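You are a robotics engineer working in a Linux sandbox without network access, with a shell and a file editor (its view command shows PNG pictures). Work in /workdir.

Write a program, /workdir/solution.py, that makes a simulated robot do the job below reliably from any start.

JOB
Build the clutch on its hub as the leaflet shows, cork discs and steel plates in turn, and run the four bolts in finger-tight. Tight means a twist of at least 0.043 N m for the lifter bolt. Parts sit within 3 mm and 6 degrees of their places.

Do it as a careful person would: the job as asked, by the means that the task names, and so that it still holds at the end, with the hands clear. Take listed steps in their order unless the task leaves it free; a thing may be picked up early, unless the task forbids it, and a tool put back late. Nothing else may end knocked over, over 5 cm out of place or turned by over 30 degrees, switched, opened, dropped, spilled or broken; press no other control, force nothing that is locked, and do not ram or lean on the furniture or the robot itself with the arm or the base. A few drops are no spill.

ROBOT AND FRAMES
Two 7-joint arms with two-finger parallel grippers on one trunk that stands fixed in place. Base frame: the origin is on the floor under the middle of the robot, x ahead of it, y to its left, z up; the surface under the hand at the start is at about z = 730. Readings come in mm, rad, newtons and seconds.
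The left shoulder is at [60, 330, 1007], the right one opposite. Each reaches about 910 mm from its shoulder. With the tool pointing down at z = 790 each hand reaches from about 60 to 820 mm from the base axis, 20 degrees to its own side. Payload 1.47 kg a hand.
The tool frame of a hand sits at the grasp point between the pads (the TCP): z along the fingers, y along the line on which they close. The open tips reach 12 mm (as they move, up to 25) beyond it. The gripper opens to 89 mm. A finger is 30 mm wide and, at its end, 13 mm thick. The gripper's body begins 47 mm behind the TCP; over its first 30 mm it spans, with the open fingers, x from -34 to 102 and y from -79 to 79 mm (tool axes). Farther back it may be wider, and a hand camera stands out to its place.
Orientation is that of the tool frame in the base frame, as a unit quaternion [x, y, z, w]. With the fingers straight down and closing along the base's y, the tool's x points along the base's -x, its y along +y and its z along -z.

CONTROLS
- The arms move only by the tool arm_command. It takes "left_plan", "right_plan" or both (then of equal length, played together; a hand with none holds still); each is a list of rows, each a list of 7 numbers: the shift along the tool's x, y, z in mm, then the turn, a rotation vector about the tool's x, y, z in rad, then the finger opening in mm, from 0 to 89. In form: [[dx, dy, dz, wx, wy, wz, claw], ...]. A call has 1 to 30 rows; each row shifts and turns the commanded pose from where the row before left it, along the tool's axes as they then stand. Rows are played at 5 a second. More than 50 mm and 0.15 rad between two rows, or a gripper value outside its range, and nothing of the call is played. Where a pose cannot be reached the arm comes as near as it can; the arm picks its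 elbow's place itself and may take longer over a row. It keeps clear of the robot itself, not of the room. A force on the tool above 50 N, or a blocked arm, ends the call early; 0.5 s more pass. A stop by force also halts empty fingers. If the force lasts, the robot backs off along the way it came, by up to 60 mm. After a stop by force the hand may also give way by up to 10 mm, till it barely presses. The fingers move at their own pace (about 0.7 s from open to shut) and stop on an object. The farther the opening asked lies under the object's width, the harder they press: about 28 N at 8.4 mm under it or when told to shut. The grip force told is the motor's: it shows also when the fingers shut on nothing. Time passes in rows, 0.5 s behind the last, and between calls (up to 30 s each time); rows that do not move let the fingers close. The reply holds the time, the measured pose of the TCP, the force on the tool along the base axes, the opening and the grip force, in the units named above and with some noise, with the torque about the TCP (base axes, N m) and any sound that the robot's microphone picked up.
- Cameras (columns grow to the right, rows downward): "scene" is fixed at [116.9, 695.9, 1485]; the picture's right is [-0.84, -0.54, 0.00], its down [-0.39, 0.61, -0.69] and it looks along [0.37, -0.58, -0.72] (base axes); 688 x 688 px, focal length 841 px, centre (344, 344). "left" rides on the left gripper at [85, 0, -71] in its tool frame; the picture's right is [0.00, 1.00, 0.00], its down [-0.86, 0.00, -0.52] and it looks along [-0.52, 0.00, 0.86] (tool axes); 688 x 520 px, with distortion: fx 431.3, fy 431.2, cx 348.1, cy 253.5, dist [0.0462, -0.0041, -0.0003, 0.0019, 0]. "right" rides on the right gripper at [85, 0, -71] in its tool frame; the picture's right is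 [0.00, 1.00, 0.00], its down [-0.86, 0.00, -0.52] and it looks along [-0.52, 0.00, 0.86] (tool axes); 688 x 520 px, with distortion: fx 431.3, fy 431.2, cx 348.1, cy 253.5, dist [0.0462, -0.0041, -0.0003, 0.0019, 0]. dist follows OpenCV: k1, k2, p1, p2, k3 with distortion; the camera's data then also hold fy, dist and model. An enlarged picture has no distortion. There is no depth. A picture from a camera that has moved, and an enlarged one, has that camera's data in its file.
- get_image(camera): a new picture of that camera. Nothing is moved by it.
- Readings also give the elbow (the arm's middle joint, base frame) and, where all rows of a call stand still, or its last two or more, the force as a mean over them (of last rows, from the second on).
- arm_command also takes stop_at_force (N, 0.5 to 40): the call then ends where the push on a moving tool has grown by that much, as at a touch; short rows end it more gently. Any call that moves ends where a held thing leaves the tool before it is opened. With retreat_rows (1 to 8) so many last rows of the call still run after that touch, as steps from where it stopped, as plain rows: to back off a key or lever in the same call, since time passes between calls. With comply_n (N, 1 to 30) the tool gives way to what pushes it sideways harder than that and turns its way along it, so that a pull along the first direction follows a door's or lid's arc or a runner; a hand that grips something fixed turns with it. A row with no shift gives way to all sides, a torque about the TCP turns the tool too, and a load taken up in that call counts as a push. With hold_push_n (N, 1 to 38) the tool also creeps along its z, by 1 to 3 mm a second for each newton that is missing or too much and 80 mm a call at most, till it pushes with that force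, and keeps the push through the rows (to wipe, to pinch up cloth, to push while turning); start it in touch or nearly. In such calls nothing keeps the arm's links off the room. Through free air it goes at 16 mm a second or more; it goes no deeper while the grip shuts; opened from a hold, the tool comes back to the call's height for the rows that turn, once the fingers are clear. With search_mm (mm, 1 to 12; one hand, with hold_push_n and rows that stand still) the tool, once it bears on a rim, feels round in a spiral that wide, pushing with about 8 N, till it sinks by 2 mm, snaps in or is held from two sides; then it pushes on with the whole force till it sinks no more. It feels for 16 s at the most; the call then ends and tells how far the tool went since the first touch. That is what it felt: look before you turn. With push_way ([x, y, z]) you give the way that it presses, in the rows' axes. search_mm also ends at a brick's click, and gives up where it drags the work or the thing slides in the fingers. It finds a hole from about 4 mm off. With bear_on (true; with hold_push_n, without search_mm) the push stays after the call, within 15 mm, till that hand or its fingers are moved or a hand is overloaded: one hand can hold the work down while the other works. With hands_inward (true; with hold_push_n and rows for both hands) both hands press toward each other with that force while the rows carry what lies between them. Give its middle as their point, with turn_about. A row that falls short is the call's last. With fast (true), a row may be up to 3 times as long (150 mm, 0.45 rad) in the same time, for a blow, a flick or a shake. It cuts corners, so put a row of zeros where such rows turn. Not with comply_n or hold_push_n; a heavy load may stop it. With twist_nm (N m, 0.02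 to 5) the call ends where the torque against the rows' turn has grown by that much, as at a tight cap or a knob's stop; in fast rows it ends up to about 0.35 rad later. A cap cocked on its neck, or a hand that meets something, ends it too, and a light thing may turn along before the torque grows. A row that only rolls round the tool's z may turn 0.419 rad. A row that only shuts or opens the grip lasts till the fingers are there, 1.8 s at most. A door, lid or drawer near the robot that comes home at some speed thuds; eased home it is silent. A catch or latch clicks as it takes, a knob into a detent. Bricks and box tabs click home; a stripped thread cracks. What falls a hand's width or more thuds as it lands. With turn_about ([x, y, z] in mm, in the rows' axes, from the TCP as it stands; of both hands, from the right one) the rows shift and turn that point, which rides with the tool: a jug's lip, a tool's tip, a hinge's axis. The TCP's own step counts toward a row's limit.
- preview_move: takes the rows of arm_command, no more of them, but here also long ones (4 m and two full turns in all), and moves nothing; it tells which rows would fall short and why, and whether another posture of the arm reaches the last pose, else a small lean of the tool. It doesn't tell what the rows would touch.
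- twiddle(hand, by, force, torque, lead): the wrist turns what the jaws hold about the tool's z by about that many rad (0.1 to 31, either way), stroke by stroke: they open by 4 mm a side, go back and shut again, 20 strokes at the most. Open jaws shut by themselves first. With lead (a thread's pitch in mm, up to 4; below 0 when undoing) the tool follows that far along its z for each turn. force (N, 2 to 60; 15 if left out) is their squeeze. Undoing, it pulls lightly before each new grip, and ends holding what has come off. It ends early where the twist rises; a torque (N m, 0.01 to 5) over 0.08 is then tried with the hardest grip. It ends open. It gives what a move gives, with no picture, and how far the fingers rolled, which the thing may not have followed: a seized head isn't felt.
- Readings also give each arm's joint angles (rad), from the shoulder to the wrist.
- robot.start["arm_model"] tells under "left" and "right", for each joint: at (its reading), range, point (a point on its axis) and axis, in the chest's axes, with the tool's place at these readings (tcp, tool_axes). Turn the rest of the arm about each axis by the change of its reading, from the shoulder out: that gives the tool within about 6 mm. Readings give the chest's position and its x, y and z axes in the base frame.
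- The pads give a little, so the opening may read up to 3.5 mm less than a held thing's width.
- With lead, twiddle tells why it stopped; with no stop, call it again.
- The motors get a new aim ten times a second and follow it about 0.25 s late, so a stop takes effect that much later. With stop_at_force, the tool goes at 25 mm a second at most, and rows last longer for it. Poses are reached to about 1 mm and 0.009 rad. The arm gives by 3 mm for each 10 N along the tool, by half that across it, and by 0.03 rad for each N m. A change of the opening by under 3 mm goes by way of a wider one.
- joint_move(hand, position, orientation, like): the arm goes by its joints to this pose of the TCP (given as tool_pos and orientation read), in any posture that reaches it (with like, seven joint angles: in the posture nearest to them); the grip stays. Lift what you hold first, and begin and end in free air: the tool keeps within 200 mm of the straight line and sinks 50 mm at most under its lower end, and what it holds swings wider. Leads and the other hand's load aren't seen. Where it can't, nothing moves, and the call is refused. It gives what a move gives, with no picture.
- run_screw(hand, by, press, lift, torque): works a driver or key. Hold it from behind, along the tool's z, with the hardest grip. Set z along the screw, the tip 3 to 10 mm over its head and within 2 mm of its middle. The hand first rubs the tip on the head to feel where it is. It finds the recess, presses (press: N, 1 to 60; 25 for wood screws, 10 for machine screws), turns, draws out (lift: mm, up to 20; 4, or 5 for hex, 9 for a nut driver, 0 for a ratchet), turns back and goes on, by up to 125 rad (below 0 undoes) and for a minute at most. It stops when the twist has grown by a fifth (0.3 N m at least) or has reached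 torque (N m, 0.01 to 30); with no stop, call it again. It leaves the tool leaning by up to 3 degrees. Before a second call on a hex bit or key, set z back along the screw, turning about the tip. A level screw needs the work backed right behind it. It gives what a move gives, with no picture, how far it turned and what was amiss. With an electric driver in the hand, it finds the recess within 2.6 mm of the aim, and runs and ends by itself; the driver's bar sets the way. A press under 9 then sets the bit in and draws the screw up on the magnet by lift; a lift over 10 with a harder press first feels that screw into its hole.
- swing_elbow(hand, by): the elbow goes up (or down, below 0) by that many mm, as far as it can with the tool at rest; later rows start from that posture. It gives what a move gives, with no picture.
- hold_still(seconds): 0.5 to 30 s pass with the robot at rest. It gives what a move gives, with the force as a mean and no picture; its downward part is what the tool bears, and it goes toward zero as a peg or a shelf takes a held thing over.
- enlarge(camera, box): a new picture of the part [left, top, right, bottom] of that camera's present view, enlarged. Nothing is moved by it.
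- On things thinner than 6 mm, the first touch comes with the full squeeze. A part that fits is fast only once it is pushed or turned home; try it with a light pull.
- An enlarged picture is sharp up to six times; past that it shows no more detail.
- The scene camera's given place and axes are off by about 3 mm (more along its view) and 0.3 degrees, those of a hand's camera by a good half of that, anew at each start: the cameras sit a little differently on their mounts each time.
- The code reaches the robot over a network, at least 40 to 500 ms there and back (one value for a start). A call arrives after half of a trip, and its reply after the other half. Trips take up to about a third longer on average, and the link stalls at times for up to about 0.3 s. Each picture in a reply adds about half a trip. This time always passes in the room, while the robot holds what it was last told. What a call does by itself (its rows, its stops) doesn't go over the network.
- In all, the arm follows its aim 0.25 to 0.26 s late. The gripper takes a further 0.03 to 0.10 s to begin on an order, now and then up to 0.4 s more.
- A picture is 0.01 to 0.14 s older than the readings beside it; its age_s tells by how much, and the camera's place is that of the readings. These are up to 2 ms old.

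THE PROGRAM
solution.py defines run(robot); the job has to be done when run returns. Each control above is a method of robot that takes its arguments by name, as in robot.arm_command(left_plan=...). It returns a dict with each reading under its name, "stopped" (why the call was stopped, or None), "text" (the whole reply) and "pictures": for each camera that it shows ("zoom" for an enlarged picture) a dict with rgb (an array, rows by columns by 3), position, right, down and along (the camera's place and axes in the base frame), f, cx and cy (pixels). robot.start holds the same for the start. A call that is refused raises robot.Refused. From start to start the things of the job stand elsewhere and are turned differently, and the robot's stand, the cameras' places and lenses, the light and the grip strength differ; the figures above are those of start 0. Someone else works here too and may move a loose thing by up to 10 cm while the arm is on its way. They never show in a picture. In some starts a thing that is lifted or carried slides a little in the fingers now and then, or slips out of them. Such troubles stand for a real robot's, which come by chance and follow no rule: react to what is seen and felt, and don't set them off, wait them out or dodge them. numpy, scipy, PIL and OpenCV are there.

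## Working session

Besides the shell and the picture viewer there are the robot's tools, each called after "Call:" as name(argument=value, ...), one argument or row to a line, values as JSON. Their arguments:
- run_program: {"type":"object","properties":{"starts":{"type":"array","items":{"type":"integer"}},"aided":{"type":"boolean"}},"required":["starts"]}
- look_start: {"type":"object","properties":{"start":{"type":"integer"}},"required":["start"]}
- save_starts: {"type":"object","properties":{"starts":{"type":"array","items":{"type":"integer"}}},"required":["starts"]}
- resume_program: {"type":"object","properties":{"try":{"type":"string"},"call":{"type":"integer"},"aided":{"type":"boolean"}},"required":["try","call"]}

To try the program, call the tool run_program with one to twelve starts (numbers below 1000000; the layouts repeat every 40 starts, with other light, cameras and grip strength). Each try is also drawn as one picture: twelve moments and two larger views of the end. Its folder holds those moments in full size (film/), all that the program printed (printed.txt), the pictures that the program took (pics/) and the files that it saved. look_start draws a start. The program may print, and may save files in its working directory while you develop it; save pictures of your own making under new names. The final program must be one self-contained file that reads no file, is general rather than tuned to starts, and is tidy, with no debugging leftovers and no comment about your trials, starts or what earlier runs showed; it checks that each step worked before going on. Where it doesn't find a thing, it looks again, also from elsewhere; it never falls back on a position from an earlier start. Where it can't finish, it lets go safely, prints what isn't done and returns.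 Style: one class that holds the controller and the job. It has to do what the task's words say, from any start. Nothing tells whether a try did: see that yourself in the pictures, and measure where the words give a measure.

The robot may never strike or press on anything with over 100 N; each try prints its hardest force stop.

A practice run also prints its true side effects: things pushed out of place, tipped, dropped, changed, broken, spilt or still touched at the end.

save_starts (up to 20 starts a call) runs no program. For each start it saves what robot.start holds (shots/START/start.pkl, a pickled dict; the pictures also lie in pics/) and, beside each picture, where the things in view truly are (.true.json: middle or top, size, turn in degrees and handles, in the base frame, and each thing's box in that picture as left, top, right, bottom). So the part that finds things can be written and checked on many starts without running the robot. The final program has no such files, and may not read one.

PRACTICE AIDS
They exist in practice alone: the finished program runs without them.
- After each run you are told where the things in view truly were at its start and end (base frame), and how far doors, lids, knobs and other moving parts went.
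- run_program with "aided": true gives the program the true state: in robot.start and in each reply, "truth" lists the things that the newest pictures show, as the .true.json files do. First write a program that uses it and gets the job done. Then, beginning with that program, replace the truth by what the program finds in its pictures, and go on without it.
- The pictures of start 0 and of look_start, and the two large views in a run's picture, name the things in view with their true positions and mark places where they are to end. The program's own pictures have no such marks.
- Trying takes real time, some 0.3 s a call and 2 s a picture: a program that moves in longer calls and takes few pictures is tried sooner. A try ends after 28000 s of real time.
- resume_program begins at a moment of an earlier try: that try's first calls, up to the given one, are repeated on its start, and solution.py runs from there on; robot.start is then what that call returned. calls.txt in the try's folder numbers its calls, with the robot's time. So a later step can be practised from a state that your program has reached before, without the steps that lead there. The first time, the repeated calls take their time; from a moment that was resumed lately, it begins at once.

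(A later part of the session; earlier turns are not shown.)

```bash
cd /workdir; cat src/d_hand.py src/e_room.py
```

```text
# ------------------------------------------------------------- hand and arm

CAMERA_WAY = unit([-0.5175, 0, 0.8557])
MOUNT = (np.array([85.0, 0, -71]), np.array([[0, 1, 0], np.cross(CAMERA_WAY, [0, 1, 0]), CAMERA_WAY]).T)
FRAME = np.array([688, 520])
LENS_FOCAL, LENS_CENTRE = 431.3, np.array([348.1, 253.5])
WIDE_OPEN = 89.0


def tip_reach(opening):
    """How far the finger tips stand beyond the tool's origin."""
    return np.sqrt(52.7 ** 2 - (opening / 2 - 9.5) ** 2) - 27.3


def hand_boxes(opening, shut=None):
    """Boxes (low corner, high corner) that the hand fills as it shuts; in its tool frame, fingers first."""
    shut = opening if shut is None else shut
    half, tip = opening / 2, max(tip_reach(opening), tip_reach(shut))
    finger = [((-15.5, shut / 2, tip - 57), (15.5, half + 9.5, tip)),
              ((-15.5, shut / 2, tip - 57), (15.5, half + 12.8, tip - 4)),
              ((-16, half, -95), (16, 44 + 0.82 * half, tip - 35 - half / 2))]
    mirrored = [((x0, -y1, z0), (x1, -y0, z1)) for (x0, y0, z0), (x1, y1, z1) in finger]
    body = [((-38, -52, -160), (38, 52, -46)), ((30, -16, -102), (109, 16, -60)),
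            ((-58, -25, -122), (-30, 25, -80)), ((-48, -48, -290), (48, 48, -160))]
    return np.array([box for pair in zip(finger, mirrored) for box in pair] + body, float)


def box_corners(boxes):
    return np.stack([boxes[..., corner, [0, 1, 2]] for corner in product((0, 1), repeat=3)], -2)


def finger_outline(opening):
    """Places and tangents of the fingers' outline as the hand camera sees it."""
    half, tip = opening / 2, tip_reach(opening)
    rows = []
    for side in (-1, 1):
        rows += [(x, side * half, tip - 1.2, 1, 0, 0) for x in np.arange(-10, 10.1, 1.5)]
        rows += [(-15, side * half, tip - z, 0, 0, 1) for z in np.arange(6, 26, 1.5)]
        rows += [(16, side * (half + 6.8), tip - z, 0, 0, 1) for z in np.arange(5, 17, 1.5)]
        rows += [(15.03, side * (half + y), tip - 1.38, 0, 1, 0) for y in np.arange(3, 6.1, 0.4)]
    rows = np.array(rows)
    return rows[:, :3], rows[:, 3:]


def mount_from_fingers(views, opening):
    """The pose of a hand camera in its tool frame that puts the fingers where these views show them."""
    points, tangents = finger_outline(opening)
    shift = np.zeros(3)
    for search in (2.5, 0.5, 0):
        found = []
        for view in views:
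            view.pose = (MOUNT[0] + shift, MOUNT[1])
            seen = in_sight(view, points)
            pixels, normals, slopes = edge_frames(view, points[seen], tangents[seen], 0)
            found.append((view, pixels, normals, -slopes[:, :3]))
        slopes = np.vstack([item[3] for item in found])
        if search:
            reach = 9 * search * norm(slopes).max() / 3
            profiles = [edge_profiles(*item[:3], reach, reach / 40) for item in found]
            offsets, worth = profiles[0][0], np.minimum(np.vstack([p[1] for p in profiles]), 1)
            trials = np.random.default_rng(0).normal(size=(20000, 3)) * search
            columns = np.rint((trials @ slopes.T - offsets[0]) / (reach / 40)).astype(int)
            scores = worth[np.arange(len(worth)), np.clip(columns, 0, len(offsets) - 1)].mean(1)
            shift = shift + trials[scores.argmax()]
        else:
            offsets, trust = np.hstack([nearest_edges(*item[:3], 4.0) for item in found])
            shift = shift + np.linalg.lstsq(slopes * trust[:, None], offsets * trust, rcond=None)[0]
    return MOUNT[0] + shift, MOUNT[1]


def arm_chain(model, angles):
    """Points and axes of the joints, and the tool's pose, for these joint angles."""
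    origin, axes = model.chest, np.eye(3)
    points, ways = [], []
    for way, point, angle in zip(model.axes, model.points, angles - model.at):
        points.append(axes @ point + origin)
        ways.append(axes @ way)
        step = turn(way * angle)
        origin, axes = origin + axes @ (point - step @ point), axes @ step
    return np.array(points), np.array(ways), compose((origin, axes), model.tool)


def arm_angles(model, pose, lean=0.0):
    """Joint angles for a tool pose with the elbow up and leaning inward by so many mm, or None."""
    wrist = pose[0] - 247 * pose[1][:, 2] - model.shoulder
    if norm(wrist) > 720:
        return None
    bearing = heading(wrist)
    inward = spoke(bearing + 90) * model.side
    angles = np.array([model.side * np.radians(bearing), 0.2, 0, 1.7, 0, 1.5, 0])
    left = arm_chain(model, angles)[2][1].T @ pose[1]
    angles[6] = model.side * np.arctan2(left[1, 0] - left[0, 1], left[0, 0] + left[1, 1])
    for leaning in (False, True) if lean else (False,):
        for _ in range(30):
            points, ways, tool = arm_chain(model, angles)
            if leaning:
                row = np.r_[np.cross(ways[:3], points[3] - points[:3]) @ inward, 0, 0, 0, 0]
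                off = lean - (points[3] - model.shoulder) @ inward
            else:
                row, off = np.eye(7)[2] * 200, -200 * angles[2]
            miss = np.r_[pose[0] - tool[0], 200 * turn_of(pose[1] @ tool[1].T), off]
            if norm(miss) < 0.05:
                break
            slopes = np.vstack([np.cross(ways, tool[0] - points).T, 200 * ways.T, row])
            step = np.linalg.solve(slopes.T @ slopes + 9 * np.eye(7), slopes.T @ miss)
            angles = angles + step * min(1, 0.4 / abs(step).max())
    angles[6] = wrap(angles[6], 2 * np.pi)
    inside = (angles > model.limits[:, 0] + 0.1) & (angles < model.limits[:, 1] - 0.1)
    return angles if norm(miss[:6]) < 0.3 and inside.all() and angles[3] > 0.6 else None


def forearm_edge(points, ways):
    """The least y of the right forearm, whose motor stands out sideways at the elbow."""
    along = unit(points[4] - points[3])
    return min((points[3] - 120 * ways[3])[1] - 32, (points[3] + 100 * along - 100 * ways[3])[1] - 45)


# ------------------------------------------------------------ room and grips
# Obstacles are rows of x, y, z and a radius.

def surface(model):
    """Points spread over a shape, a few mm apart."""
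    points = [model.edges[:, :3]]
    for x, y, inner, outer, bottom, top in model.tubes:
        for radius in np.linspace(inner, outer, int((outer - inner) / 6) + 2):
            levels = int((top - bottom) / 6) + 2 if radius in (inner, outer) else 2
            ring = circle(radius, max(6, int(radius * 1.8)), (x, y))[0]
            points += [ring + z * UP for z in np.linspace(bottom, top, levels)]
    points = np.vstack(points)
    return points[np.unique(np.rint(points / [2, 2, 1]), axis=0, return_index=True)[1]]


SURFACES = {kind: surface(model) for kind, model in SHAPES.items()}
BASE_PLATE = np.mgrid[-56:57:4, -66:67:4, -3:-2].reshape(3, -1).T


def skin(thing):
    return to_world(thing.pose, SURFACES[thing.kind])


def middle(thing):
    return to_world(thing.pose, UP * SHAPES[thing.kind].height / 2)


def balls(points, radius):
    return np.c_[points, np.full(len(points), radius)]


def box_gaps(boxes, points, radii):
    """For each box, how far the nearest ball is from it; below zero if one is inside."""
    if not len(points):
        return np.full(len(boxes), 99.0)
    outside = np.maximum(boxes[:, None, 0] - points, points - boxes[:, None, 1])
    return (norm(np.maximum(outside, 0)) + np.minimum(outside.max(2), 0) - radii).min(1)


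def ball_gap(first, second):
    if not len(first) or not len(second):
        return 99.0
    return (cdist(first[:, :3], second[:, :3]) - first[:, 3:] - second[:, 3]).min()


def arm_balls(points):
    """Balls that fill an arm from the elbow to the wrist."""
    return balls(np.vstack([np.linspace(points[3], points[4], 7), np.linspace(points[4], points[6], 3)[1:]]), 55)


def poses_between(start, end, step):
    """Poses along a straight line, both ends included, at most a step apart."""
    change = change_between(start, end)
    count = int(max(1, np.ceil(norm(change[:3]) / step), np.ceil(norm(change[3:]) / 0.12)))
    return [moved(start, change * k / count) for k in range(count + 1)]


def hand_axes(yaw, lean):
    """Tool axes; a positive lean raises the camera, and at yaw 180 the camera is ahead."""
    return about_z(yaw) @ about_y(lean) @ FINGERS_DOWN


def make_grip(thing, frame, yaw, lean, point, below, width, cost, across=None, play=7.0, squeeze=None, least=None):
    """A grip on a point, with the fingers reaching so far below it along the frame's z.

    The point lies so far across the pads from their middle; left out, it lies over their lowest corner.
    """
    axes, slant = frame @ hand_axes(yaw, lean), np.radians(abs(lean))
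    if across is None:
        across = np.sign(lean) * min(below / (2 * np.sin(slant) + 1e-9) - 16, 0)
        back = (below - (16 - abs(across)) * np.sin(slant)) / np.cos(slant)
    else:
        back = below * np.cos(slant)
    pose = (point - axes @ [across, 0, tip_reach(width) - back], axes)
    return Record(local=compose(inverse(thing.pose), pose), way=frame[:, 2], width=width, cost=cost,
                  opening=width + play, claw=0.0 if squeeze is None else width - squeeze,
                  point=to_local(thing.pose, point), below=below, least=below - 1.2 if least is None else least,
                  floored=False, reaches_under=0)


def lies_flat(thing):
    return degrees_between(thing.pose[1][:, 2], UP) < 1.6 and thing.pose[0][2] < RIB_TOP - 3


def rim_grips(thing):
    """Pinches across the rim of a disc or plate with the corners of the fingers."""
    rims = {"cork": [(0, 40.1, 57, 0), (15, 40.1, 51, 1)], "steel": [(15, 40.1, 51.1, 0), (0, 37.3, 51.1, 2)]}
    half, flat = SHAPES[thing.kind].height / 2, lies_flat(thing)
    for first, inner, outer, cost in rims[thing.kind]:
        for angle in range(first, 360, 30):
            point = to_world(thing.pose, spoke(float(angle)) * (inner + outer) / 2 + half * UP)
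            free = min(point[2] - half - level for level in (TABLE - 9, *LEVELS) if point[2] - half > level - 1.5)
            for side, lean, beyond in product((-90, 90), (45, 30), (0,) if flat else (2.2, 0.4)):
                penalty = (lean < 45) * (0.5 if beyond > 1 else 3) + (beyond < 1) * 4 + np.clip(3.5 - free, 0, 3.5)
                grip = make_grip(thing, thing.pose[1], angle + side, lean, point, half + beyond, outer - inner,
                                 cost + penalty, squeeze=6, least=half + (0.7 if beyond > 1 else -0.9))
                grip.floored = flat
                yield grip


def plate_grips(thing):
    """Pinches across the raised rim of the pressure plate."""
    for angle, side, (rank, lean) in product(range(0, 360, 15), (-90, 90), enumerate((30, 45))):
        point = to_world(thing.pose, spoke(float(angle)) * 41 + 9.5 * UP)
        yield make_grip(thing, thing.pose[1], angle + side, lean, point, 4.0, 23.7, rank, least=1.5)


def star_grips(thing):
    """Grips over two sides of the star plate, or over two opposite lobes."""
    point = to_world(thing.pose, 2.5 * UP)
    for yaw in range(0, 360, 90):
        yield make_grip(thing, thing.pose[1], yaw, 0, point, 2.0, 46.4, 0, play=8)
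        yield make_grip(thing, thing.pose[1], yaw + 45, 0, point, 2.0, 59.6, 1, play=8)
        yield make_grip(thing, thing.pose[1], yaw + 45, 30, point, 2.5, 59.6, 2, play=8)


def standing_grips(thing):
    """Grips on the upper end of a spring that stands, or on the flats of a bolt's head."""
    spring = thing.kind == "spring"
    frame, point = (np.eye(3), middle(thing) + 5 * UP) if spring else (thing.pose[1], to_world(thing.pose, 18.5 * UP))
    below, width = (7, 16) if spring else (3.5, 10.5)
    for yaw in range(0, 360, 15):
        askew = 0 if spring else abs(wrap(yaw - 30, 60)) / 15
        for lean, cost in ((30, 0), (15, 1), (42, 2), (0, 3)) if spring else ((15, 0), (0, 1), (30, 1), (42, 3)):
            yield make_grip(thing, frame, yaw, lean, point, below, width, cost + askew, play=9)
        for lean, across in ((0, -10), (0, 10), (-10, -10), (10, 10)):
            yield make_grip(thing, frame, yaw, lean, point, min(below, 4.5), width, 4 + askew, across, play=9)


def lying_grips(thing):
    """Grips from behind on a spring or bolt that lies, such that it can be stood on end."""
    axis = thing.pose[1][:, 2]
    if thing.kind == "spring":
        ends, width = [(middle(thing) + 4 * way, way) for way in (axis, -axis)], 16
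    else:
        ends, width = [(to_world(thing.pose, 13.6 * UP), axis)], 14
    for (point, way), (lean, cost) in product(ends, ((60, 0), (52, 1), (45, 2.5), (-28, 4), (35, 5))):
        yield make_grip(thing, np.eye(3), heading(way) + 180 * (lean < 0), lean, point, 5, width, cost, play=9, least=3)


def stands(thing):
    return abs(thing.pose[1][2, 2]) > 0.8


def is_upside_down(thing):
    return thing.kind == "bolt" and thing.pose[1][2, 2] < -0.8


def grips_on(thing):
    if is_upside_down(thing):
        return []
    makers = {"cork": rim_grips, "steel": rim_grips, "gold": plate_grips, "star": star_grips}
    return list(makers.get(thing.kind, standing_grips if stands(thing) else lying_grips)(thing))


def clear_run(thing, way, obstacles):
    """How far a thing has to be pushed one way till it stands free, or None if it meets something first."""
    points, centre = skin(thing), middle(thing)
    radius = norm((points - centre)[:, :2]).max()
    above = obstacles[obstacles[:, 2] + obstacles[:, 3] > points[:, 2].min() + 3.5]
    beside = above[above[:, 2] - above[:, 3] < points[:, 2].max() - 3]
    for length in np.arange(4.0, 80, 4):
        free, passing = ((norm(group[:, :2] - (centre + length * way)[:2]) - group[:, 3]).min(initial=99.0)
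                         for group in (above, beside))
        if passing < min(radius, 8) - 2:
            return None
        if length > 12 and free > radius + 3:
            return length
    return None


def shoves_for(thing, obstacles, hub):
    """Pushes with the side of one slanting finger of the open hand, or of both fingers shut."""
    points, centre = skin(thing), middle(thing)
    on_base = (abs(to_local(hub.pose, centre)[:2]) < BASE_SIZE).all()
    height = (BASE_TOP if on_base else points[:, 2].min() + 1) + (14 if is_upside_down(thing) else 1.5)
    for angle in range(0, 360, 10):
        way = spoke(float(angle))
        length = clear_run(thing, way, obstacles)
        if length is None:
            continue
        drops = on_base and (abs(to_local(hub.pose, centre + length * way)[:2]) > BASE_SIZE - 3).any()
        behind = centre - way * (((centre - points) @ way).max() + 20.5)
        for side, flip, bite, (rank, slope) in product((-90, 90), (-1, 1), (8, 6, 4, 2), enumerate((90, 60, 45, 38, 32, 27))):
            ahead, slant, opening = spoke(angle + side + 0.0), np.radians(slope), WIDE_OPEN * (slope < 50)
            along = ahead * np.cos(slant) - UP * np.sin(slant)
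            axes = np.c_[flip * way, np.cross(along, flip * way), along]
            tip = np.r_[(behind + bite * ahead)[:2], height + 9.5 * np.cos(slant) + 1.2 * (slope < 35)]
            start = (tip - axes @ [0, -np.sign(axes[2, 1]) * opening / 2, tip_reach(opening)], axes)
            cost = length / 25 + 0.3 * rank + 0.1 * (7 - bite) ** 2 + 3 * max(0, -way[0]) + 1.5 * drops
            yield Record(start=start, way=way, length=length + 5, opening=opening, cost=cost)
```

```bash
cd /workdir; cat src/m_core.py src/n_travel.py
```

```text
# ------------------------------------------------------------------ the job

class Clutch:
    """Drives the robot and builds the clutch."""

    def __init__(self, robot):
        self.robot = robot
        self.state = dict(robot.start)
        self.arms = {hand: self.read_arm(hand) for hand in HANDS}
        self.aim = {hand: self.measured(hand) for hand in HANDS}
        self.claw = {hand: self.opening(hand) for hand in HANDS}
        self.mount = {hand: MOUNT for hand in HANDS}
        self.bench_edge = -487.0
        self.leaflet = np.zeros((0, 4))
        self.bench = np.zeros(GRID.shape[:2], np.uint8)
        self.area, self.plain = self.bench > 0, self.bench > 0
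        self.rough = np.zeros(GRID.shape[:2], np.float16)
        self.tried, self.setbacks = [], []
        self.hub, self.sightings = None, []
        self.loose, self.built = [], []
        self.load = dict.fromkeys(HANDS)

    # -------------------------------------------------------------- readings

    def read_arm(self, hand):
        model = self.state["arm_model"][hand]
        chest, points = np.array(self.state["chest position"], float), np.array(model["point"], float)
        return Record(chest=chest, points=points, axes=unit(model["axis"]), at=np.array(model["at"]),
                      limits=np.array(model["range"]), shoulder=chest + points[0],
                      tool=(np.array(model["tcp"]), np.array(model["tool_axes"]).T),
                      side=1 if hand == "right" else -1)

    def call(self, control, **arguments):
        reply = getattr(self.robot, control)(**arguments)
        self.state.update(reply)
        return reply

    def measured(self, hand):
        return (np.array(self.state[hand + "_tool_pos"], float),
                Rotation.from_quat(self.state[hand + "_orientation"]).as_matrix())

    def opening(self, hand):
        return float(np.clip(self.state[hand + "_opening"], 0, WIDE_OPEN))

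    def tool(self, hand):
        """Best guess of the tool's pose: the reading and the aim each err by about as much."""
        change = change_between(self.aim[hand], self.measured(hand))
        return moved(self.aim[hand], change * (0.55 if norm(change[:3]) < 3 else 1))

    # ---------------------------------------------------------------- motion

    def play(self, hand, rows, **options):
        """Plays rows; tells whether they ran to their end."""
        rows = [[float(value) for value in row] for row in rows]
        reply = self.call("arm_command", **{hand + "_plan": rows}, **options)
        for row in rows:
            self.aim[hand] = compose(self.aim[hand], (row[:3], turn(row[3:6])))
        gave_way = "hold_push_n" in options or "comply_n" in options
        if reply["stopped"] or gave_way or norm(self.aim[hand][0] - self.measured(hand)[0]) > 8:
            self.aim[hand] = self.measured(hand)
        return not reply["stopped"]

    def follow(self, hand, poses, **options):
        """Moves the tool through poses, a row for each."""
        steps = [compose(inverse(a), b) for a, b in zip([self.aim[hand], *poses], poses)]
        rows = [[*shift, *turn_of(axes), self.claw[hand]] for shift, axes in steps]
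        return all(self.play(hand, rows[k:k + 30], **options) for k in range(0, len(rows), 30))

    def slide(self, hand, pose, step=20.0, **options):
        """Moves the tool along a straight line, so many mm a row."""
        return self.follow(hand, poses_between(self.aim[hand], pose, step)[1:], **options)

    def shift(self, hand, offset, step=20.0, **options):
        return self.slide(hand, (self.aim[hand][0] + offset, self.aim[hand][1]), step, **options)

    def set_claw(self, hand, opening, rows=1):
        self.claw[hand] = float(np.clip(opening, 0, WIDE_OPEN))
        self.play(hand, [[0, 0, 0, 0, 0, 0, self.claw[hand]]] * rows)

    def press(self, hand, force, way=-UP, rows=5, **options):
        """Creeps on along a way until the tool pushes with a force."""
        self.play(hand, [[0, 0, 0, 0, 0, 0, self.claw[hand]]] * rows, hold_push_n=force,
                  push_way=(way @ self.aim[hand][1]).tolist(), **options)

    def posture(self, hand, pose):
        """Joint angles that reach a pose and keep the arm off the wall, or None."""
        for lean in (0, 25, 50, 80):
            angles = arm_angles(self.arms[hand], pose, lean)
            if angles is None or hand == "left":
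                return angles
            if forearm_edge(*arm_chain(self.arms[hand], angles)[:2]) > self.bench_edge:
                return angles
        return None

    def swing_to(self, hand, pose, angles, splits=3):
        """A move by the joints, split up if it is refused; tells whether it got there."""
        try:
            reply = self.call("joint_move", hand=hand, position=pose[0].tolist(), like=angles.tolist(),
                              orientation=Rotation.from_matrix(pose[1]).as_quat().tolist())
        except self.robot.Refused as refusal:
            log('REFUSED', refusal)  #D
            between = 0.6 * self.joints(hand) + 0.4 * angles
            return (splits > 0 and self.swing_to(hand, arm_chain(self.arms[hand], between)[2], between, splits - 1)
                    and self.swing_to(hand, pose, angles, splits - 1))
        arrived = not reply["stopped"] and norm(self.measured(hand)[0] - pose[0]) < 6
        self.aim[hand] = pose if arrived else self.measured(hand)
        return arrived

    # -------------------------------------------------------------- pictures

    def picture(self, hand, box=(0, 0, *FRAME)):
        reply = self.call("enlarge", camera=hand, box=[int(side) for side in box])
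        view = make_view(reply["pictures"]["zoom"])
        view.hand, view.tool = hand, self.tool(hand)
        view.pose = compose(view.tool, self.mount[hand])
        return view

    def look(self, hand, points=None, margin=8.0):
        """A picture, enlarged to these points and a margin in mm, with the fingers masked out."""
        box = (0, 0, *FRAME)
        if points is not None:
            local = to_local(compose(self.tool(hand), self.mount[hand]), np.atleast_2d(points))
            depth = np.maximum(local[:, 2:], 30)
            pixels, pad = LENS_CENTRE + LENS_FOCAL * local[:, :2] / depth, LENS_FOCAL * margin / depth
            low, high = (np.clip(corner, 0, FRAME) for corner in ((pixels - pad).min(0), (pixels + pad).max(0)))
            size = FRAME * min(1, max(*((high - low) / FRAME), 0.17))
            corner = np.clip((low + high - size) / 2, 0, FRAME - size)
            box = (*corner, *(corner + size))
        view = self.picture(hand, box)
        for block in hand_boxes(self.opening(hand))[:6]:
            corners = project(view, to_world(view.tool, box_corners(block + [[-0.5], [0.5]])))
            cv2.fillConvexPoly(view.free, cv2.convexHull(np.rint(corners).astype(np.int32)), 0)
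        return view

    def calibrate(self, hand):
        """Finds where the camera really sits on its hand, from the open fingers in its picture."""
        views = [self.picture(hand, (left, 248, left + 360, 520)) for left in (0, 328)]
        self.mount[hand] = mount_from_fingers(views, WIDE_OPEN - 0.1)

    # ---------------------------------------------------------------- travel

    def joints(self, hand):
        return np.array(self.state[hand + "_joint angles"], float)

    def surroundings(self, apart_from=None):
        """All that stands on the bench."""
        things = without([self.hub, *self.built, *self.loose], apart_from) if self.hub else []
        base = [balls(to_world(self.hub.pose, BASE_PLATE), 3)] if self.hub else []
        return np.vstack([self.leaflet, *base] + [balls(skin(thing), 0) for thing in things])

    def obstacles(self, hand):
        """All that a hand must keep clear of, the other arm included."""
        other = HANDS[1 - HANDS.index(hand)]
        points, _, tool = arm_chain(self.arms[other], self.joints(other))
        others_hand = to_world(tool, [(0, 0, -20), (0, -35, -70), (0, 35, -70), (55, 0, -80), (0, 0, -140)])
        return np.vstack([self.surroundings(), arm_balls(points) + [0, 0, 0, 20], balls(others_hand, 70)])

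    def room(self, pose, obstacles, opening, shut=None, floor=RIB_TOP + 4):
        """The least clearance of a hand at this pose; its body needs more than its fingers."""
        boxes = hand_boxes(opening, shut)
        local = to_local(pose, obstacles[:, :3])
        near = norm(local - [20, 0, -120]) < 200 + obstacles[:, 3]
        corners = to_world(pose, box_corners(boxes))
        gaps = np.minimum(box_gaps(boxes, local[near], obstacles[near, 3]),
                          corners[..., 1].min(1) - self.bench_edge + 14)
        return min(gaps[:4].min(), gaps[4:6].min() - 2, gaps[6:].min() - 5, corners[4:, :, 2].min() - floor)

    def arm_room(self, hand, angles, obstacles):
        points, ways, _ = arm_chain(self.arms[hand], angles)
        links = arm_balls(points)
        gap = min(ball_gap(links, obstacles[obstacles[:, 2] > TABLE + 45]), links[:, 2].min() - TABLE - 85)
        if hand == "right":
            gap = min(gap, forearm_edge(points, ways) - self.bench_edge + 5, links[:, 1].min() - 50 - self.bench_edge)
        return gap

    def strain(self, hand, pose, obstacles):
        """How awkward a pose is for an arm, or None where the arm cannot take it."""
        angles = self.posture(hand, pose)
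        if angles is None or abs(angles[5]) < 0.2 or abs(angles[6]) > 2.6 or self.arm_room(hand, angles, obstacles) < 0:
            return None
        return (max(0, abs(angles[6]) - 1.6) + max(0, abs(angles[4]) - 1.0) + 8 * max(0, 0.4 - abs(angles[5]))
                + 4 * max(0, 1.0 - angles[3]) + 3 * max(0, angles[3] - 2.7) + 2 * abs(angles[2]))

    def load_points(self, hand, pose):
        load = self.load[hand]
        return to_world(compose(pose, load.held), SURFACES[load.kind][::5]) if load else np.zeros((0, 3))

    def lowest(self, hand, pose):
        corners = to_world(pose, box_corners(hand_boxes(self.opening(hand)))).reshape(-1, 3)
        return np.vstack([corners, self.load_points(hand, pose)])[:, 2].min()

    def lifted(self, hand, pose):
        return pose[0] + UP * max(0, CRUISE - self.lowest(hand, pose)), pose[1]

    def way_is_clear(self, hand, postures, obstacles):
        """Whether an arm that goes through these postures draws away from all that is near and meets nothing."""
        poses = [arm_chain(self.arms[hand], angles)[2] for angles in postures]
        changes = np.array([change_between(poses[0], pose) for pose in poses])
        steps = np.diff(changes, axis=0, prepend=0)
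        gone = np.cumsum(norm(steps[:, :3]) + 100 * norm(steps[:, 3:]))
        rooms = []
        for angles, pose in zip(postures, poses):
            carried = self.load_points(hand, pose)
            gaps = [self.room(pose, obstacles, self.opening(hand)), self.arm_room(hand, angles, obstacles) + 12]
            if len(carried):
                near = obstacles[norm(obstacles[:, :3] - carried.mean(0)) < 80 + obstacles[:, 3]]
                gaps += [ball_gap(balls(carried, 0), near), carried[:, 1].min() - self.bench_edge + 14]
            rooms.append(min(gaps))

        def keeps(values, enough, slope):
            ramps = np.minimum(values[0] + slope * gone, values[-1] + slope * (gone[-1] - gone))
            return (values >= np.minimum(enough, ramps - 2)).all()

        if norm(changes[:, :2]).max() < 8 and norm(changes[:, 3:]).max() < 0.1:
            return keeps(rooms, 2, 0)
        return keeps(rooms, 10, 0.1) and keeps([self.lowest(hand, pose) for pose in poses], TABLE + 50, 0.6)

    def swing_is_clear(self, hand, start, end, obstacles):
        count = int(max(norm(change_between(*(arm_chain(self.arms[hand], angles)[2] for angles in (start, end)))[:3]),
                        250 * abs(end - start).max()) / 22)
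        return self.way_is_clear(hand, np.linspace(start, end, count + 3), obstacles)

    def line_is_clear(self, hand, start, end, obstacles):
        postures = [self.posture(hand, pose) for pose in poses_between(start, end, 25)]
        return (all(angles is not None and abs(angles[6]) < 2.7 for angles in postures)
                and abs(np.diff(postures, axis=0)).max() < 0.7 and self.way_is_clear(hand, postures, obstacles))

    def rest_pose(self, hand):
        return np.array([370, 470 if hand == "left" else self.bench_edge + 170, 1000.0]), hand_axes(180, 0)

    def rise(self, hand):
        """Lifts the tool straight up, and the elbow too if the arm has let it sink."""
        self.slide(hand, self.lifted(hand, self.aim[hand]))
        if abs(self.joints(hand)[2]) > 0.6:
            self.call("swing_elbow", hand=hand, by=300)
            log('ELBOW', np.degrees(self.joints(hand)).round())  #D

    def carry(self, hand, pose):
        """Takes the load to a pose along straight lines, without swinging it; tells whether it got there."""
        stops = [self.aim[hand], self.lifted(hand, self.aim[hand]), self.lifted(hand, pose), pose]
        obstacles = self.obstacles(hand)
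        return (all(self.line_is_clear(hand, a, b, obstacles) for a, b in zip(stops, stops[1:]))
                and self.follow(hand, [step for a, b in zip(stops, stops[1:]) for step in poses_between(a, b, 25)[1:]])
                and norm(self.measured(hand)[0] - pose[0]) < 6)

    def swing_by_route(self, hand, pose):
        obstacles, over, rest = self.obstacles(hand), self.lifted(hand, pose), self.rest_pose(hand)
        high = self.lifted(hand, self.aim[hand])
        halfway, above = ((high[0] + over[0]) / 2 + [-40, 0, 80], rest[1]), (high[0] + 100 * UP, high[1])
        for route in ([], [over], [high], [high, over], [high, halfway, over], [above, over], [high, rest, over],
                      [above, rest, over]):
            route = [stop for stop in route if min(norm(change_between(stop, end)) for end in (self.aim[hand], pose)) > 1e-3]
            postures = [self.joints(hand)] + [self.posture(hand, stop) for stop in (*route, pose)]
            if all(angles is not None for angles in postures) and all(
                    self.swing_is_clear(hand, a, b, obstacles) for a, b in zip(postures, postures[1:])):
                log('travel', hand, len(route), pose[0], np.degrees(postures[-1]).round())  #D
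                return all(self.swing_to(hand, stop, angles) for stop, angles in zip((*route, pose), postures[1:]))
        return False

    def travel(self, hand, pose):
        """Takes the tool to a pose by a clear route; tells whether it got there."""
        if self.swing_by_route(hand, pose):
            return True
        log('RISE', hand, np.degrees(self.joints(hand)).round())  #D
        self.rise(hand)
        arrived = self.swing_by_route(hand, pose)
        if not arrived: log('NO TRAVEL', hand, pose[0], pose[1][:, 2], pose[1][:, 0])  #D
        return arrived

    def rest(self, hand):
        if norm(self.aim[hand][0] - self.rest_pose(hand)[0]) > 10:
            self.travel(hand, self.rest_pose(hand))

    def make_way_for(self, hand):
        self.rest(HANDS[1 - HANDS.index(hand)])

    def hands_for(self, point):
        return HANDS if point[1] > 0 else HANDS[::-1]

    def view_from(self, hand, point, distance, slopes=(90, 75, 62), bearings=range(0, 360, 45)):
        """Takes a camera to where it sees a point from one of these elevations and bearings."""
        self.make_way_for(hand)
        obstacles, choices = self.obstacles(hand), []
        for (rank, slope), bearing in product(enumerate(slopes), bearings):
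            eye = point + distance * (spoke(float(bearing)) * np.cos(np.radians(slope)) + UP * np.sin(np.radians(slope)))
            for roll in range(0, 360, 30) if slope < 89 or bearing == bearings[0] else ():
                camera = swing(-UP, point - eye) @ about_z(roll) @ about_x(180 - 9)
                pose = compose((eye, camera), inverse(self.mount[hand]))
                if degrees_between(pose[1][:, 2], -UP) < 78 and self.lowest(hand, pose) > TABLE + 45:
                    strain = self.strain(hand, pose, obstacles)
                    if strain is not None:
                        away = abs(self.posture(hand, pose) - self.joints(hand)).max()
                        choices.append((strain + 2.5 * rank + 0.5 * away, pose))
        poses = (pose for _, pose in sorted(choices, key=itemgetter(0))
                 if self.room(pose, obstacles, WIDE_OPEN, self.opening(hand)) > 12)
        arrived = any(self.travel(hand, pose) for pose in islice(poses, 4))
        if arrived and self.opening(hand) < WIDE_OPEN - 2:
            self.set_claw(hand, WIDE_OPEN)
        return arrived
```

```bash
cd /workdir; cat src/o_find.py src/p_handle.py
```

```text
    # --------------------------------------------------------------- looking

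    def covers_of(self, thing):
        return without([self.hub, *self.built, *self.loose], thing)

    def see_again(self, hand, thing, doubt):
        """Fits a thing anew where it is thought to be; tells whether it is there."""
        view = self.look(hand, skin(thing), 5 + 2 * np.sqrt(doubt[0, 0]))
        found = fit(view, thing.kind, thing.pose, doubt, self.covers_of(thing))
        log('  again', desc(found), 'moved', change_between(thing.pose, found.pose)[:3])  #D
        if convincing(found):
            thing.pose, thing.doubt = found.pose, found.doubt + camera_doubt(view, found)
        return convincing(found)

    def find_hub(self):
        """Looks over the bench for the hub; tells whether it is found."""
        for x, y in ((470, -110), (470, 130), (470, -290), (640, -110), (640, 130), (340, 0)):
            hand = self.hands_for((x, y))[0]
            if self.view_from(hand, np.array([x, y, TABLE]), OVERVIEW):
                for point in hub_hints(plan_of(self.look(hand), BASE_TOP + 15))[:3]:
                    view = self.look(hand, point, 95)
                    foot = on_level(view, project(view, point), BASE_TOP + FLANGE_TOP) - FLANGE_TOP * UP
                    hub = max((fit(view, "hub", (foot, about_z(yaw)), spread(5, 1, 0.3, 5)) for yaw in (0, -15, 15)),
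                              key=attrgetter("score"))
                    log('hub', desc(hub))  #D
                    if hub.score > LIKELY:
                        self.hub = hub
                        return True
        return False

    def see_hub(self, hand, view):
        """The hub and what is on it as this camera places them; while it is bare, the sighting is kept."""
        hub = self.hub
        if in_sight(view, skin(hub)).mean() > 0.6:
            found = fit(self.look(hand, skin(hub)), "hub", hub.pose, spread(2.5, 2, 0.3, 0.6), self.built)
            log('  hub', desc(found))  #D
            hub = found if found.score > LIKELY else hub
        if hub is not self.hub and not self.built:
            self.sightings.append((*hub.pose[0][:2], heading(hub.pose[1][:, 0]), pixels_per_mm(view, hub.pose[0]) ** 2))
            x, y, yaw = np.average(np.array(self.sightings)[:, :3], 0, [row[3] for row in self.sightings])
            self.hub.pose = (np.array([x, y, BASE_TOP]), about_z(yaw))
        shift = compose(hub.pose, inverse(self.hub.pose))
        return [hub] + [Record(kind=part.kind, pose=compose(shift, part.pose)) for part in self.built]

    def map_bench(self, plan):
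        """Adds to the map of the bench, and from it finds the edge by the wall and the foot of the leaflet."""
        ground = opened(plan.wood | plan.yellow | plan.green | plan.blue, 4).astype(np.uint8)
        outlines = cv2.findContours(ground, cv2.RETR_EXTERNAL, cv2.CHAIN_APPROX_SIMPLE)[0]
        cv2.drawContours(self.bench, [line for line in outlines if cv2.contourArea(line) > 2000], -1, 1, cv2.FILLED)
        self.plain |= opened(plan.shown & (abs(plan.edges) < 0.3), 12)
        offset = GRID - self.hub.pose[0][:2]
        inside = ((offset > WORK_AREA[0]) & (offset < WORK_AREA[1])).all(-1)
        rows, columns = ((self.bench * inside).sum(axis) > 40 for axis in (1, 0))
        self.bench_edge = min([self.bench_edge, *GRID[0, columns, 1]])
        beyond = np.cumsum(opened(self.bench == 0, 16) & (offset[..., 0] > 265), 0) > 0
        self.area = cv2.erode(np.uint8(np.outer(rows, columns) & ~beyond), disc(8)) > 0
        feet = GRID[beyond.argmax(0), np.arange(GRID.shape[1])][beyond.any(0) & inside.any(0)][::7]
        self.leaflet = np.array([(x + 8 + 0.4 * z, y, TABLE + z, 12) for x, y in feet for z in range(0, 300, 15)
                                 if x < self.hub.pose[0][0] + WORK_AREA[1][0] - 40]).reshape(-1, 4)

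    def note(self, hand, point, kinds, fixed):
        """Looks closely at a hint, and lists the part that is there if it is a new one."""
        view = self.look(hand, point, SHAPES[kinds[0]].radius + 18)
        on_base = (abs(to_local(self.hub.pose, point)[:2]) < BASE_SIZE).all()
        floor = BASE_TOP if on_base or kinds[0] not in SLIM else TABLE + 3
        found = recognise(view, point, kinds, floor, fixed + (self.loose if kinds == ROUND else []))
        log('  hint', kinds[0], point[:2], 'proof %.2f' % found.proof, desc(found))  #D
        if not convincing(found, 0.06):
            return
        wide = found.kind in ROUND
        taken = [middle(other) for other in self.loose + fixed[1:] if (other.kind in ROUND) == wide]
        taken += [] if wide else [to_world(fixed[0].pose, (*screw, 3)) for screw in SCREWS]
        apart = norm(project(view, np.reshape(taken, (-1, 3))) - project(view, middle(found)))
        if (apart > (3 if wide else 8) * pixels_per_mm(view, point)).all():
            found.doubt, found.failures = found.doubt + camera_doubt(view, found), 0
            self.loose.append(found)
            log('NEW', desc(found))  #D

    def take_stock(self, hand, centre, reach):
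        """Brings the list of loose parts up to date, as far as the camera sees them round a point."""
        view = self.look(hand)
        fixed = self.see_hub(hand, view) if norm((self.hub.pose[0] - centre)[:2]) < reach + 70 else [self.hub, *self.built]
        from_above = view.pose[1][2, 2] < -0.75
        if from_above:
            self.map_bench(plan_of(view, TABLE))
        for thing in list(self.loose):
            points = skin(thing)
            shown = (in_sight(view, points) & ~behind_things(points, view, fixed)).mean()
            if shown > 0.6 and norm((middle(thing) - centre)[:2]) < reach:
                if not self.see_again(hand, thing, thing.doubt + camera_doubt(view, thing)) and shown > 0.8:
                    self.loose = without(self.loose, thing)
                    log('GONE', desc(thing))  #D
        plan = plan_of(view, PART_LEVEL)
        self.rough = np.float16(abs(plan.edges) * ~explained_by(plan, fixed + self.loose, 6))
        allowed = self.area & (norm(GRID - centre[:2]) < reach) & (cv2.erode(np.uint8(plan.shown), disc(6)) > 0)
        unseen = allowed & (cv2.erode(np.uint8(plan.shown), disc(20)) > 0) & from_above
        for _ in range(12):
            hints = round_hints(plan, fixed + self.loose, unseen)
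            if not hints:
                break
            unseen &= ~footprint(hints[0], 8)
            self.note(hand, hints[0], ROUND, fixed)
        for point in star_hints(plan, allowed & ~explained_by(plan, fixed + self.of_kind("star") + self.of_kind("gold"), 6))[:2]:
            self.note(hand, point, ("star",), fixed)
        for kind in SLIM:
            for point in patch_hints(plan, fixed + self.loose, allowed, kind)[:8]:
                self.note(hand, point, (kind,), fixed)

    def inspect(self, point, distance, slopes=(90, 75, 62), bearings=range(0, 360, 45)):
        """Takes stock round a point with whichever camera can get there."""
        for hand in self.hands_for(point):
            if self.view_from(hand, point, distance, slopes, bearings):
                log('inspect', hand, point, distance, slopes)  #D
                self.take_stock(hand, point, 0.6 * distance)
                return

    def stations(self):
        """Points that cover the work area, those on the right of the hub first."""
        offsets = [(-20, -110), (205, -110), (205, -345), (-20, -345), (-20, 125), (205, 125), (205, 360), (-20, 360)]
        return [np.r_[self.hub.pose[0][:2] + offset, TABLE] for offset in offsets]

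    def peek_under(self, bearing):
        """Takes stock of what lies under the hub's flange on one side."""
        point = self.hub.pose[0] + 25 * spoke(float(bearing)) + 8 * UP
        self.inspect(point, 210, (33, 40), (bearing, bearing - 20, bearing + 20))

    def survey(self):
        for point in self.stations():
            self.inspect(point, OVERVIEW)
        for bearing in (135, 225, 315, 45):
            self.peek_under(bearing)

    def of_kind(self, kind):
        return [thing for thing in self.loose if thing.kind == kind]

    def search(self, kind, count):
        """Looks round, and again from elsewhere, till so many parts of a kind are known; tells whether they are."""
        looks = [partial(self.inspect, self.hub.pose[0], 300)]
        looks += [partial(self.peek_under, bearing) for bearing in range(0, 360, 60) if kind in SLIM]
        looks += [partial(self.inspect, point, distance, slopes)
                  for distance, slopes in ((OVERVIEW, (90, 75)), (320, (58, 70))) for point in self.stations()]
        while looks and len(self.of_kind(kind)) < count:
            looks.pop(0)()
        return len(self.of_kind(kind)) >= count

    # ------------------------------------------------------------ picking up

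    def tries_at(self, pose):
        """How often the tool has been set to work at about this pose."""
        changes = (change_between(pose, tried) for tried in self.tried if norm(pose[0] - tried[0]) < 15)
        return sum(norm(change[3:]) < 0.5 for change in changes)

    def roughness(self, pose, grip):
        """How much of a rib or an edge shows where the finger tips go down beside a disc or plate."""
        tips = to_world(pose, [(x, side * (grip.opening / 2 + y), tip_reach(grip.opening))
                               for x, y, side in product(range(-16, 17, 4), (3, 6, 9), (-1, 1))])
        heights = tips @ grip.way
        return self.rough[cells_of(tips[heights < heights.min() + grip.below + 1])].mean()

    def grip_choices(self, hand, thing):
        """The grips that this hand can take on a thing with their costs, best first."""
        obstacles, choices = self.surroundings(thing), []
        for grip in grips_on(thing):
            pose = compose(thing.pose, grip.local)
            room = self.room(pose, obstacles, grip.opening, grip.width)
            strain = self.strain(hand, pose, obstacles) if room > -0.3 else None
            if strain is not None:
                cost = grip.cost + strain + 1.2 * max(0, 4 - room) + 4 * self.tries_at(pose)
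                choices.append((cost + grip.reaches_under * self.roughness(pose, grip), grip, pose, room))
        for cost, grip, pose, room in sorted(choices, key=itemgetter(0)):
            above = [(pose[0] + HOVER * grip.way + z * UP, pose[1]) for z in (0, 25, 60, 100)]
            if all(self.room(stop, obstacles, grip.opening) > min(room, 2) - 0.5
                   and self.strain(hand, stop, obstacles) is not None for stop in above):
                log('grip', hand, thing.kind, 'cost %.1f room %.1f' % (cost, room), 'at', to_world(thing.pose, grip.point), 'below', grip.below, 'width', grip.width, 'rough %.2f' % self.roughness(pose, grip), 'z', pose[1][:, 2], 'of', len(choices))  #D
                yield cost, grip

    def close_in(self, hand, thing, grip):
        """Brings the open fingers round a thing; tells whether they are where they should be."""
        for _ in range(3):
            before, goal = self.push(hand), compose(thing.pose, grip.local)
            free = self.slide(hand, (goal[0] + grip.floored * UP, goal[1]), 3, stop_at_force=8)
            if grip.floored or not free:
                self.press(hand, 3, -grip.way)
            bears = self.push(hand) - before > 1.7
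            if not self.see_again(hand, thing, spread(1, 1, 1, 1)):
                return False
            miss = to_world(self.tool(hand), to_local(grip.local, grip.point)) - to_world(thing.pose, grip.point)
            depth, aside = grip.below - miss @ grip.way, abs(miss @ goal[1][:, 1])
            log('  close in', miss, 'depth %.1f of %.1f aside %.1f' % (depth, grip.below, aside), 'push %.1f' % (self.push(hand) - before))  #D
            if aside < 2.5 and depth > grip.least and (bears or grip.floored or depth < grip.below + 1.4):
                return True
            if bears and aside < 2.5:
                return False
            self.shift(hand, 4 * grip.way)
        return False

    def push(self, hand):
        return self.state[hand + "_force"][2]

    def holds(self, hand):
        load = self.load[hand]
        return load is not None and self.opening(hand) > load.width - 2.2

    def see_load(self, hand, doubt, also=()):
        """Measures where the held thing sits in the hand; gives the picture, or None if it is not seen."""
        load = self.load[hand]
        guess = Record(kind=load.kind, pose=compose(self.tool(hand), load.held))
        view = self.look(hand, np.vstack([skin(guess), *also]), 3)
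        found = fit(view, load.kind, guess.pose, doubt)
        log('  load sc %.2f' % found.score, 'slid', change_between(load.held, compose(inverse(view.tool), found.pose)) * [1, 1, 1, 57, 57, 57], 'opening', self.opening(hand), self.state[hand + '_finger_force'])  #D
        if found.score < 0.4:
            return None
        load.held = compose(inverse(view.tool), found.pose)
        return view

    def lift_off(self, hand):
        """Raises the held thing, first drawing it out from under the hub's flange."""
        points = to_local(self.hub.pose, self.load_points(hand, self.aim[hand]))
        under = (norm(points[:, :2]) < FLANGE + 4) & (points[:, 2] < FLANGE_TOP)
        if under.any():
            self.shift(hand, UP * np.clip(FLANGE_TOP - 7 - points[under, 2].max(), 1, 12), 3)
            way = unit(points.mean(0) * [1, 1, 0]) @ self.hub.pose[1].T
            self.shift(hand, way * (FLANGE + 7 - norm(points[:, :2]).min()), 4, stop_at_force=10)
        self.shift(hand, 26 * UP, 5)

    def pick_up(self, hand, thing, grip):
        """One go at picking a thing up; tells whether it is in the hand."""
        self.make_way_for(hand)
        self.set_claw(hand, grip.opening)
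        pose = compose(thing.pose, grip.local)
        self.tried.append(pose)
        if not self.travel(hand, (pose[0] + HOVER * grip.way, pose[1])):
            return False
        if self.see_again(hand, thing, thing.doubt + spread(1, 1, 1, 1)) and self.close_in(hand, thing, grip):
            held = compose(inverse(self.tool(hand)), thing.pose)
            if thing.kind == "spring" and held[1][2, 2] > 0:
                held = compose(held, (SHAPES["spring"].height * UP, about_y(180)))
            self.set_claw(hand, grip.claw, 2)
            log('  shut', self.opening(hand), self.state[hand + '_finger_force'], self.state[hand + '_force'])  #D
            self.load[hand] = Record(kind=thing.kind, held=held, width=grip.width)
            if self.holds(hand):
                self.lift_off(hand)
            if self.holds(hand) and self.see_load(hand, spread(1.5, 1.5, 3, 3)):
                self.load[hand].width = self.opening(hand)
                self.loose = without(self.loose, thing)
                return True
            self.let_go(hand, grip.opening)
        self.shift(hand, 20 * grip.way)
        return False

    def let_go(self, hand, opening):
        self.load[hand] = None
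        self.set_claw(hand, opening, 2)

    # ---------------------------------------------------------------- fitting

    def tool_for(self, hand, place, height):
        """The tool's pose that holds the load over its place on the hub, at a height."""
        goal = compose(self.hub.pose, (np.r_[place[0][:2], height], place[1]))
        return compose(goal, inverse(self.load[hand].held))

    def turns_for(self, hand, place, mouth):
        """The ways to turn the load over its place, best first, each with the height it can go down to."""
        load, obstacles, choices = self.load[hand], self.obstacles(hand), []
        heights = np.arange(mouth + 6, max(place[0][2], mouth - 12), -0.5)
        for angle in range(0, 360, SHAPES[load.kind].period if load.kind not in SLIM else 15):
            turned = (place[0], place[1] @ about_z(angle))
            strains = [self.strain(hand, self.tool_for(hand, turned, mouth + rise), obstacles) for rise in (0, 50)]
            if None in strains:
                continue
            clear = bisect(heights, False, key=lambda z: self.room(self.tool_for(hand, turned, z), obstacles,
                                                                   load.width + RELEASE, load.width) < 0.8)
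            if clear:
                depth = heights[clear - 1]
                away = abs(self.posture(hand, self.tool_for(hand, turned, mouth)) - self.joints(hand)).max()
                choices.append((max(strains) + 0.4 * away + 0.25 * depth + max(0, depth - mouth + 6), turned, depth))
        log('turns', [(round(float(c[0]), 1), round(float(c[2]), 1)) for c in sorted(choices, key=itemgetter(0))[:4]])  #D
        return [choice[1:] for choice in sorted(choices, key=itemgetter(0))]

    def hub_in(self, view, part):
        """The hub's pose as this view shows it, from whatever lies nearest to the part's place."""
        if part.kind in RINGS:
            return fit(view, "hub", self.hub.pose, spread(1.2, 0.8, 0.3, 0.3), [part, *self.built])
        if part.kind in ("gold", "spring"):
            return fit(view, "posts", self.hub.pose, spread(1.2, 0.5, 0.05, 0.3))
        mark = next(thing for thing in self.built if thing.kind == ("gold" if part.kind == "star" else "star"))
        covers = [thing for thing in (part, *self.built) if thing.kind == part.kind]
        found = fit(view, mark.kind, mark.pose, spread(1.2, 0.5, 0.5, 0.5), covers)
        return Record(pose=(self.hub.pose[0] + found.pose[0] - mark.pose[0], self.hub.pose[1]), score=found.score)

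    def line_up(self, hand, place, height, tolerance, tries=6):
        """Brings the load over its place until the picture shows it within the tolerance."""
        load, goal = self.load[hand], (np.r_[place[0][:2], height], place[1])
        posts = to_world(self.hub.pose, [(*post, POST_TOP) for post in POSTS])
        offsets = [np.zeros(3)]
        for attempt in range(tries):
            pose = self.tool_for(hand, place, height)
            self.slide(hand, (pose[0] + np.mean(offsets[-3:], 0), pose[1]), 3, stop_at_force=6)
            view = self.holds(hand) and self.see_load(hand, spread(0.7, 0.7, 1.5, 1.5), [posts - 7, posts + 7])
            if not view:
                return False
            part = Record(kind=load.kind, pose=compose(view.tool, load.held))
            hub = self.hub_in(view, part)
            miss = change_between(compose(hub.pose, goal), part.pose)
            log('  miss', miss * [1, 1, 1, 57, 57, 57], 'hub', to_world(hub.pose, goal[0]) - to_world(self.hub.pose, goal[0]), 'sc %.2f' % hub.score, 'F', self.state[hand + '_force'])  #D
            if norm(miss[:2]) < tolerance * (1 + 0.15 * attempt) and norm(miss[3:]) < 0.04:
                return True
            asked = to_world(self.aim[hand], load.held[0]) - to_world(self.hub.pose, goal[0])
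            offsets.append((asked - miss[:3]) * [1, 1, 0])
        return norm(miss[:2]) < 2.5 * tolerance

    def sink(self, hand, way_down, enough):
        """Lowers the load onto the posts; tells whether it went down far enough."""
        start = self.tool(hand)[0][2]
        if not self.shift(hand, -way_down * UP, 1.2, stop_at_force=3.5) and start - self.tool(hand)[0][2] < enough:
            self.press(hand, 5, rows=2, search_mm=2.5)
        log('  sank %.1f of %.1f' % (start - self.tool(hand)[0][2], way_down), self.state[hand + '_force'])  #D
        return start - self.tool(hand)[0][2] >= enough

    def put_on(self, hand, place):
        """Brings the load to where it can be let go; gives its place as it is turned, or None."""
        kind = self.load[hand].kind
        mouth = DRUM_TOP if kind in RINGS else POST_TOP
        over = {"cork": 0.7, "steel": 0.7, "bolt": 5}.get(kind, 2)
        for turned, depth in self.turns_for(hand, place, mouth)[:4]:
            height = max(depth, mouth + over)
            if self.travel(hand, self.tool_for(hand, turned, height + 14)):
                break
        else:
            return None
        for _ in range(3):
            if not self.line_up(hand, turned, height, 0.9 if kind in RINGS else 0.7):
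                return None
            if kind in RINGS or self.sink(hand, height - depth, height - max(depth + 1, mouth - 2.5)):
                return turned
            self.shift(hand, 6 * UP, 3)
        return None

    # ------------------------------------------------------------------ bolts

    def height_of(self, thing):
        return to_local(self.hub.pose, thing.pose[0])[2]

    def see_bolt(self, hand, bolt):
        """Measures a bolt in its post; gives the way from the finger tips to their place on its head, or None."""
        view = self.look(hand, to_world(self.hub.pose, [(*post, POST_TOP + 6) for post in POSTS]), 12)
        hub = self.hub_in(view, bolt)
        seat = to_local(self.hub.pose, bolt.pose[0])
        found = fit(view, "bolt", (to_world(hub.pose, seat), bolt.pose[1]), spread(0.5, 2, 3, 3), any_twist=True)
        seat[2] = to_local(hub.pose, found.pose[0])[2]
        log('  bolt', desc(found), to_local(hub.pose, found.pose[0]), 'hub sc %.2f' % hub.score)  #D
        if min(found.score, hub.score) < 0.4:
            return None
        bolt.pose, bolt.seen = (to_world(self.hub.pose, seat), found.pose[1]), True
        return to_world(hub.pose, seat + 16.3 * UP) - to_world(view.tool, tip_reach(10) * UP)

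    def strokes(self, hand, offset, rolls):
        """Moves by an offset and turns a bolt by strokes of so many rows; tells whether they met a twist."""
        start = (self.aim[hand][0] + offset, self.aim[hand][1])
        rows = [(0, 4), *[(ROLL, 4)] * rolls, (0, 4), (0, 15), *[(-ROLL, 15)] * rolls, (0, 15)]
        rows = [[0, 0, 0, 0, 0, np.radians(roll), claw] for roll, claw in rows] * (29 // len(rows))
        if self.play(hand, [[*offset @ start[1], 0, 0, 0, 15]] + rows, twist_nm=FINGER_TIGHT):
            return False
        met = "torque" in self.state["stopped"]
        self.set_claw(hand, 15)
        self.slide(hand, start)
        return met

    def run_in(self, hand, bolt):
        """Turns a bolt with the fingers until it is down on its post and tight; tells whether it is.

        Beside other bolts the fingers only have room while they close along a side of the square of posts.
        """
        crowded = any(other.kind == "bolt" and 10 < norm(other.pose[0] - bolt.pose[0]) < 36 for other in self.built)
        rolls = 2 if crowded else 5
        self.set_claw(hand, 15)
        obstacles, over = self.obstacles(hand), bolt.pose[0] + (tip_reach(10) + 26) * UP
        poses = [(over, self.hub.pose[1] @ hand_axes(side + ROLL, 0)) for side in range(0, 360, 90)]
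        poses = [pose for pose in poses if (self.hub.pose[0] - over) @ pose[1][:, 0] > 0
                 and self.strain(hand, pose, obstacles) is not None]
        poses.sort(key=lambda pose: self.strain(hand, pose, obstacles))
        if not any(self.travel(hand, pose) for pose in poses):
            return False
        met = tight = False
        for _ in range(36):
            before = heading(bolt.pose[1][:, 0])
            miss = self.see_bolt(hand, bolt)
            if miss is None:
                break
            log('HEIGHT %.1f' % self.height_of(bolt), 'hex %.1f' % wrap(heading(bolt.pose[1][:, 0]), 60), miss, self.state['t'])  #D
            tight = (met and abs(wrap(heading(bolt.pose[1][:, 0]) - before, 60)) < 4
                     and self.height_of(bolt) < BOLT_SEAT + 1.8)
            if tight:
                break
            if norm(miss) > 2.6:
                self.shift(hand, miss * 0.85, 2, stop_at_force=6)
            met = norm(miss) <= 2.6 and self.strokes(hand, 0.4 * miss - rolls * 0.12 * UP, rolls)
        self.shift(hand, 25 * UP)
        return tight
```

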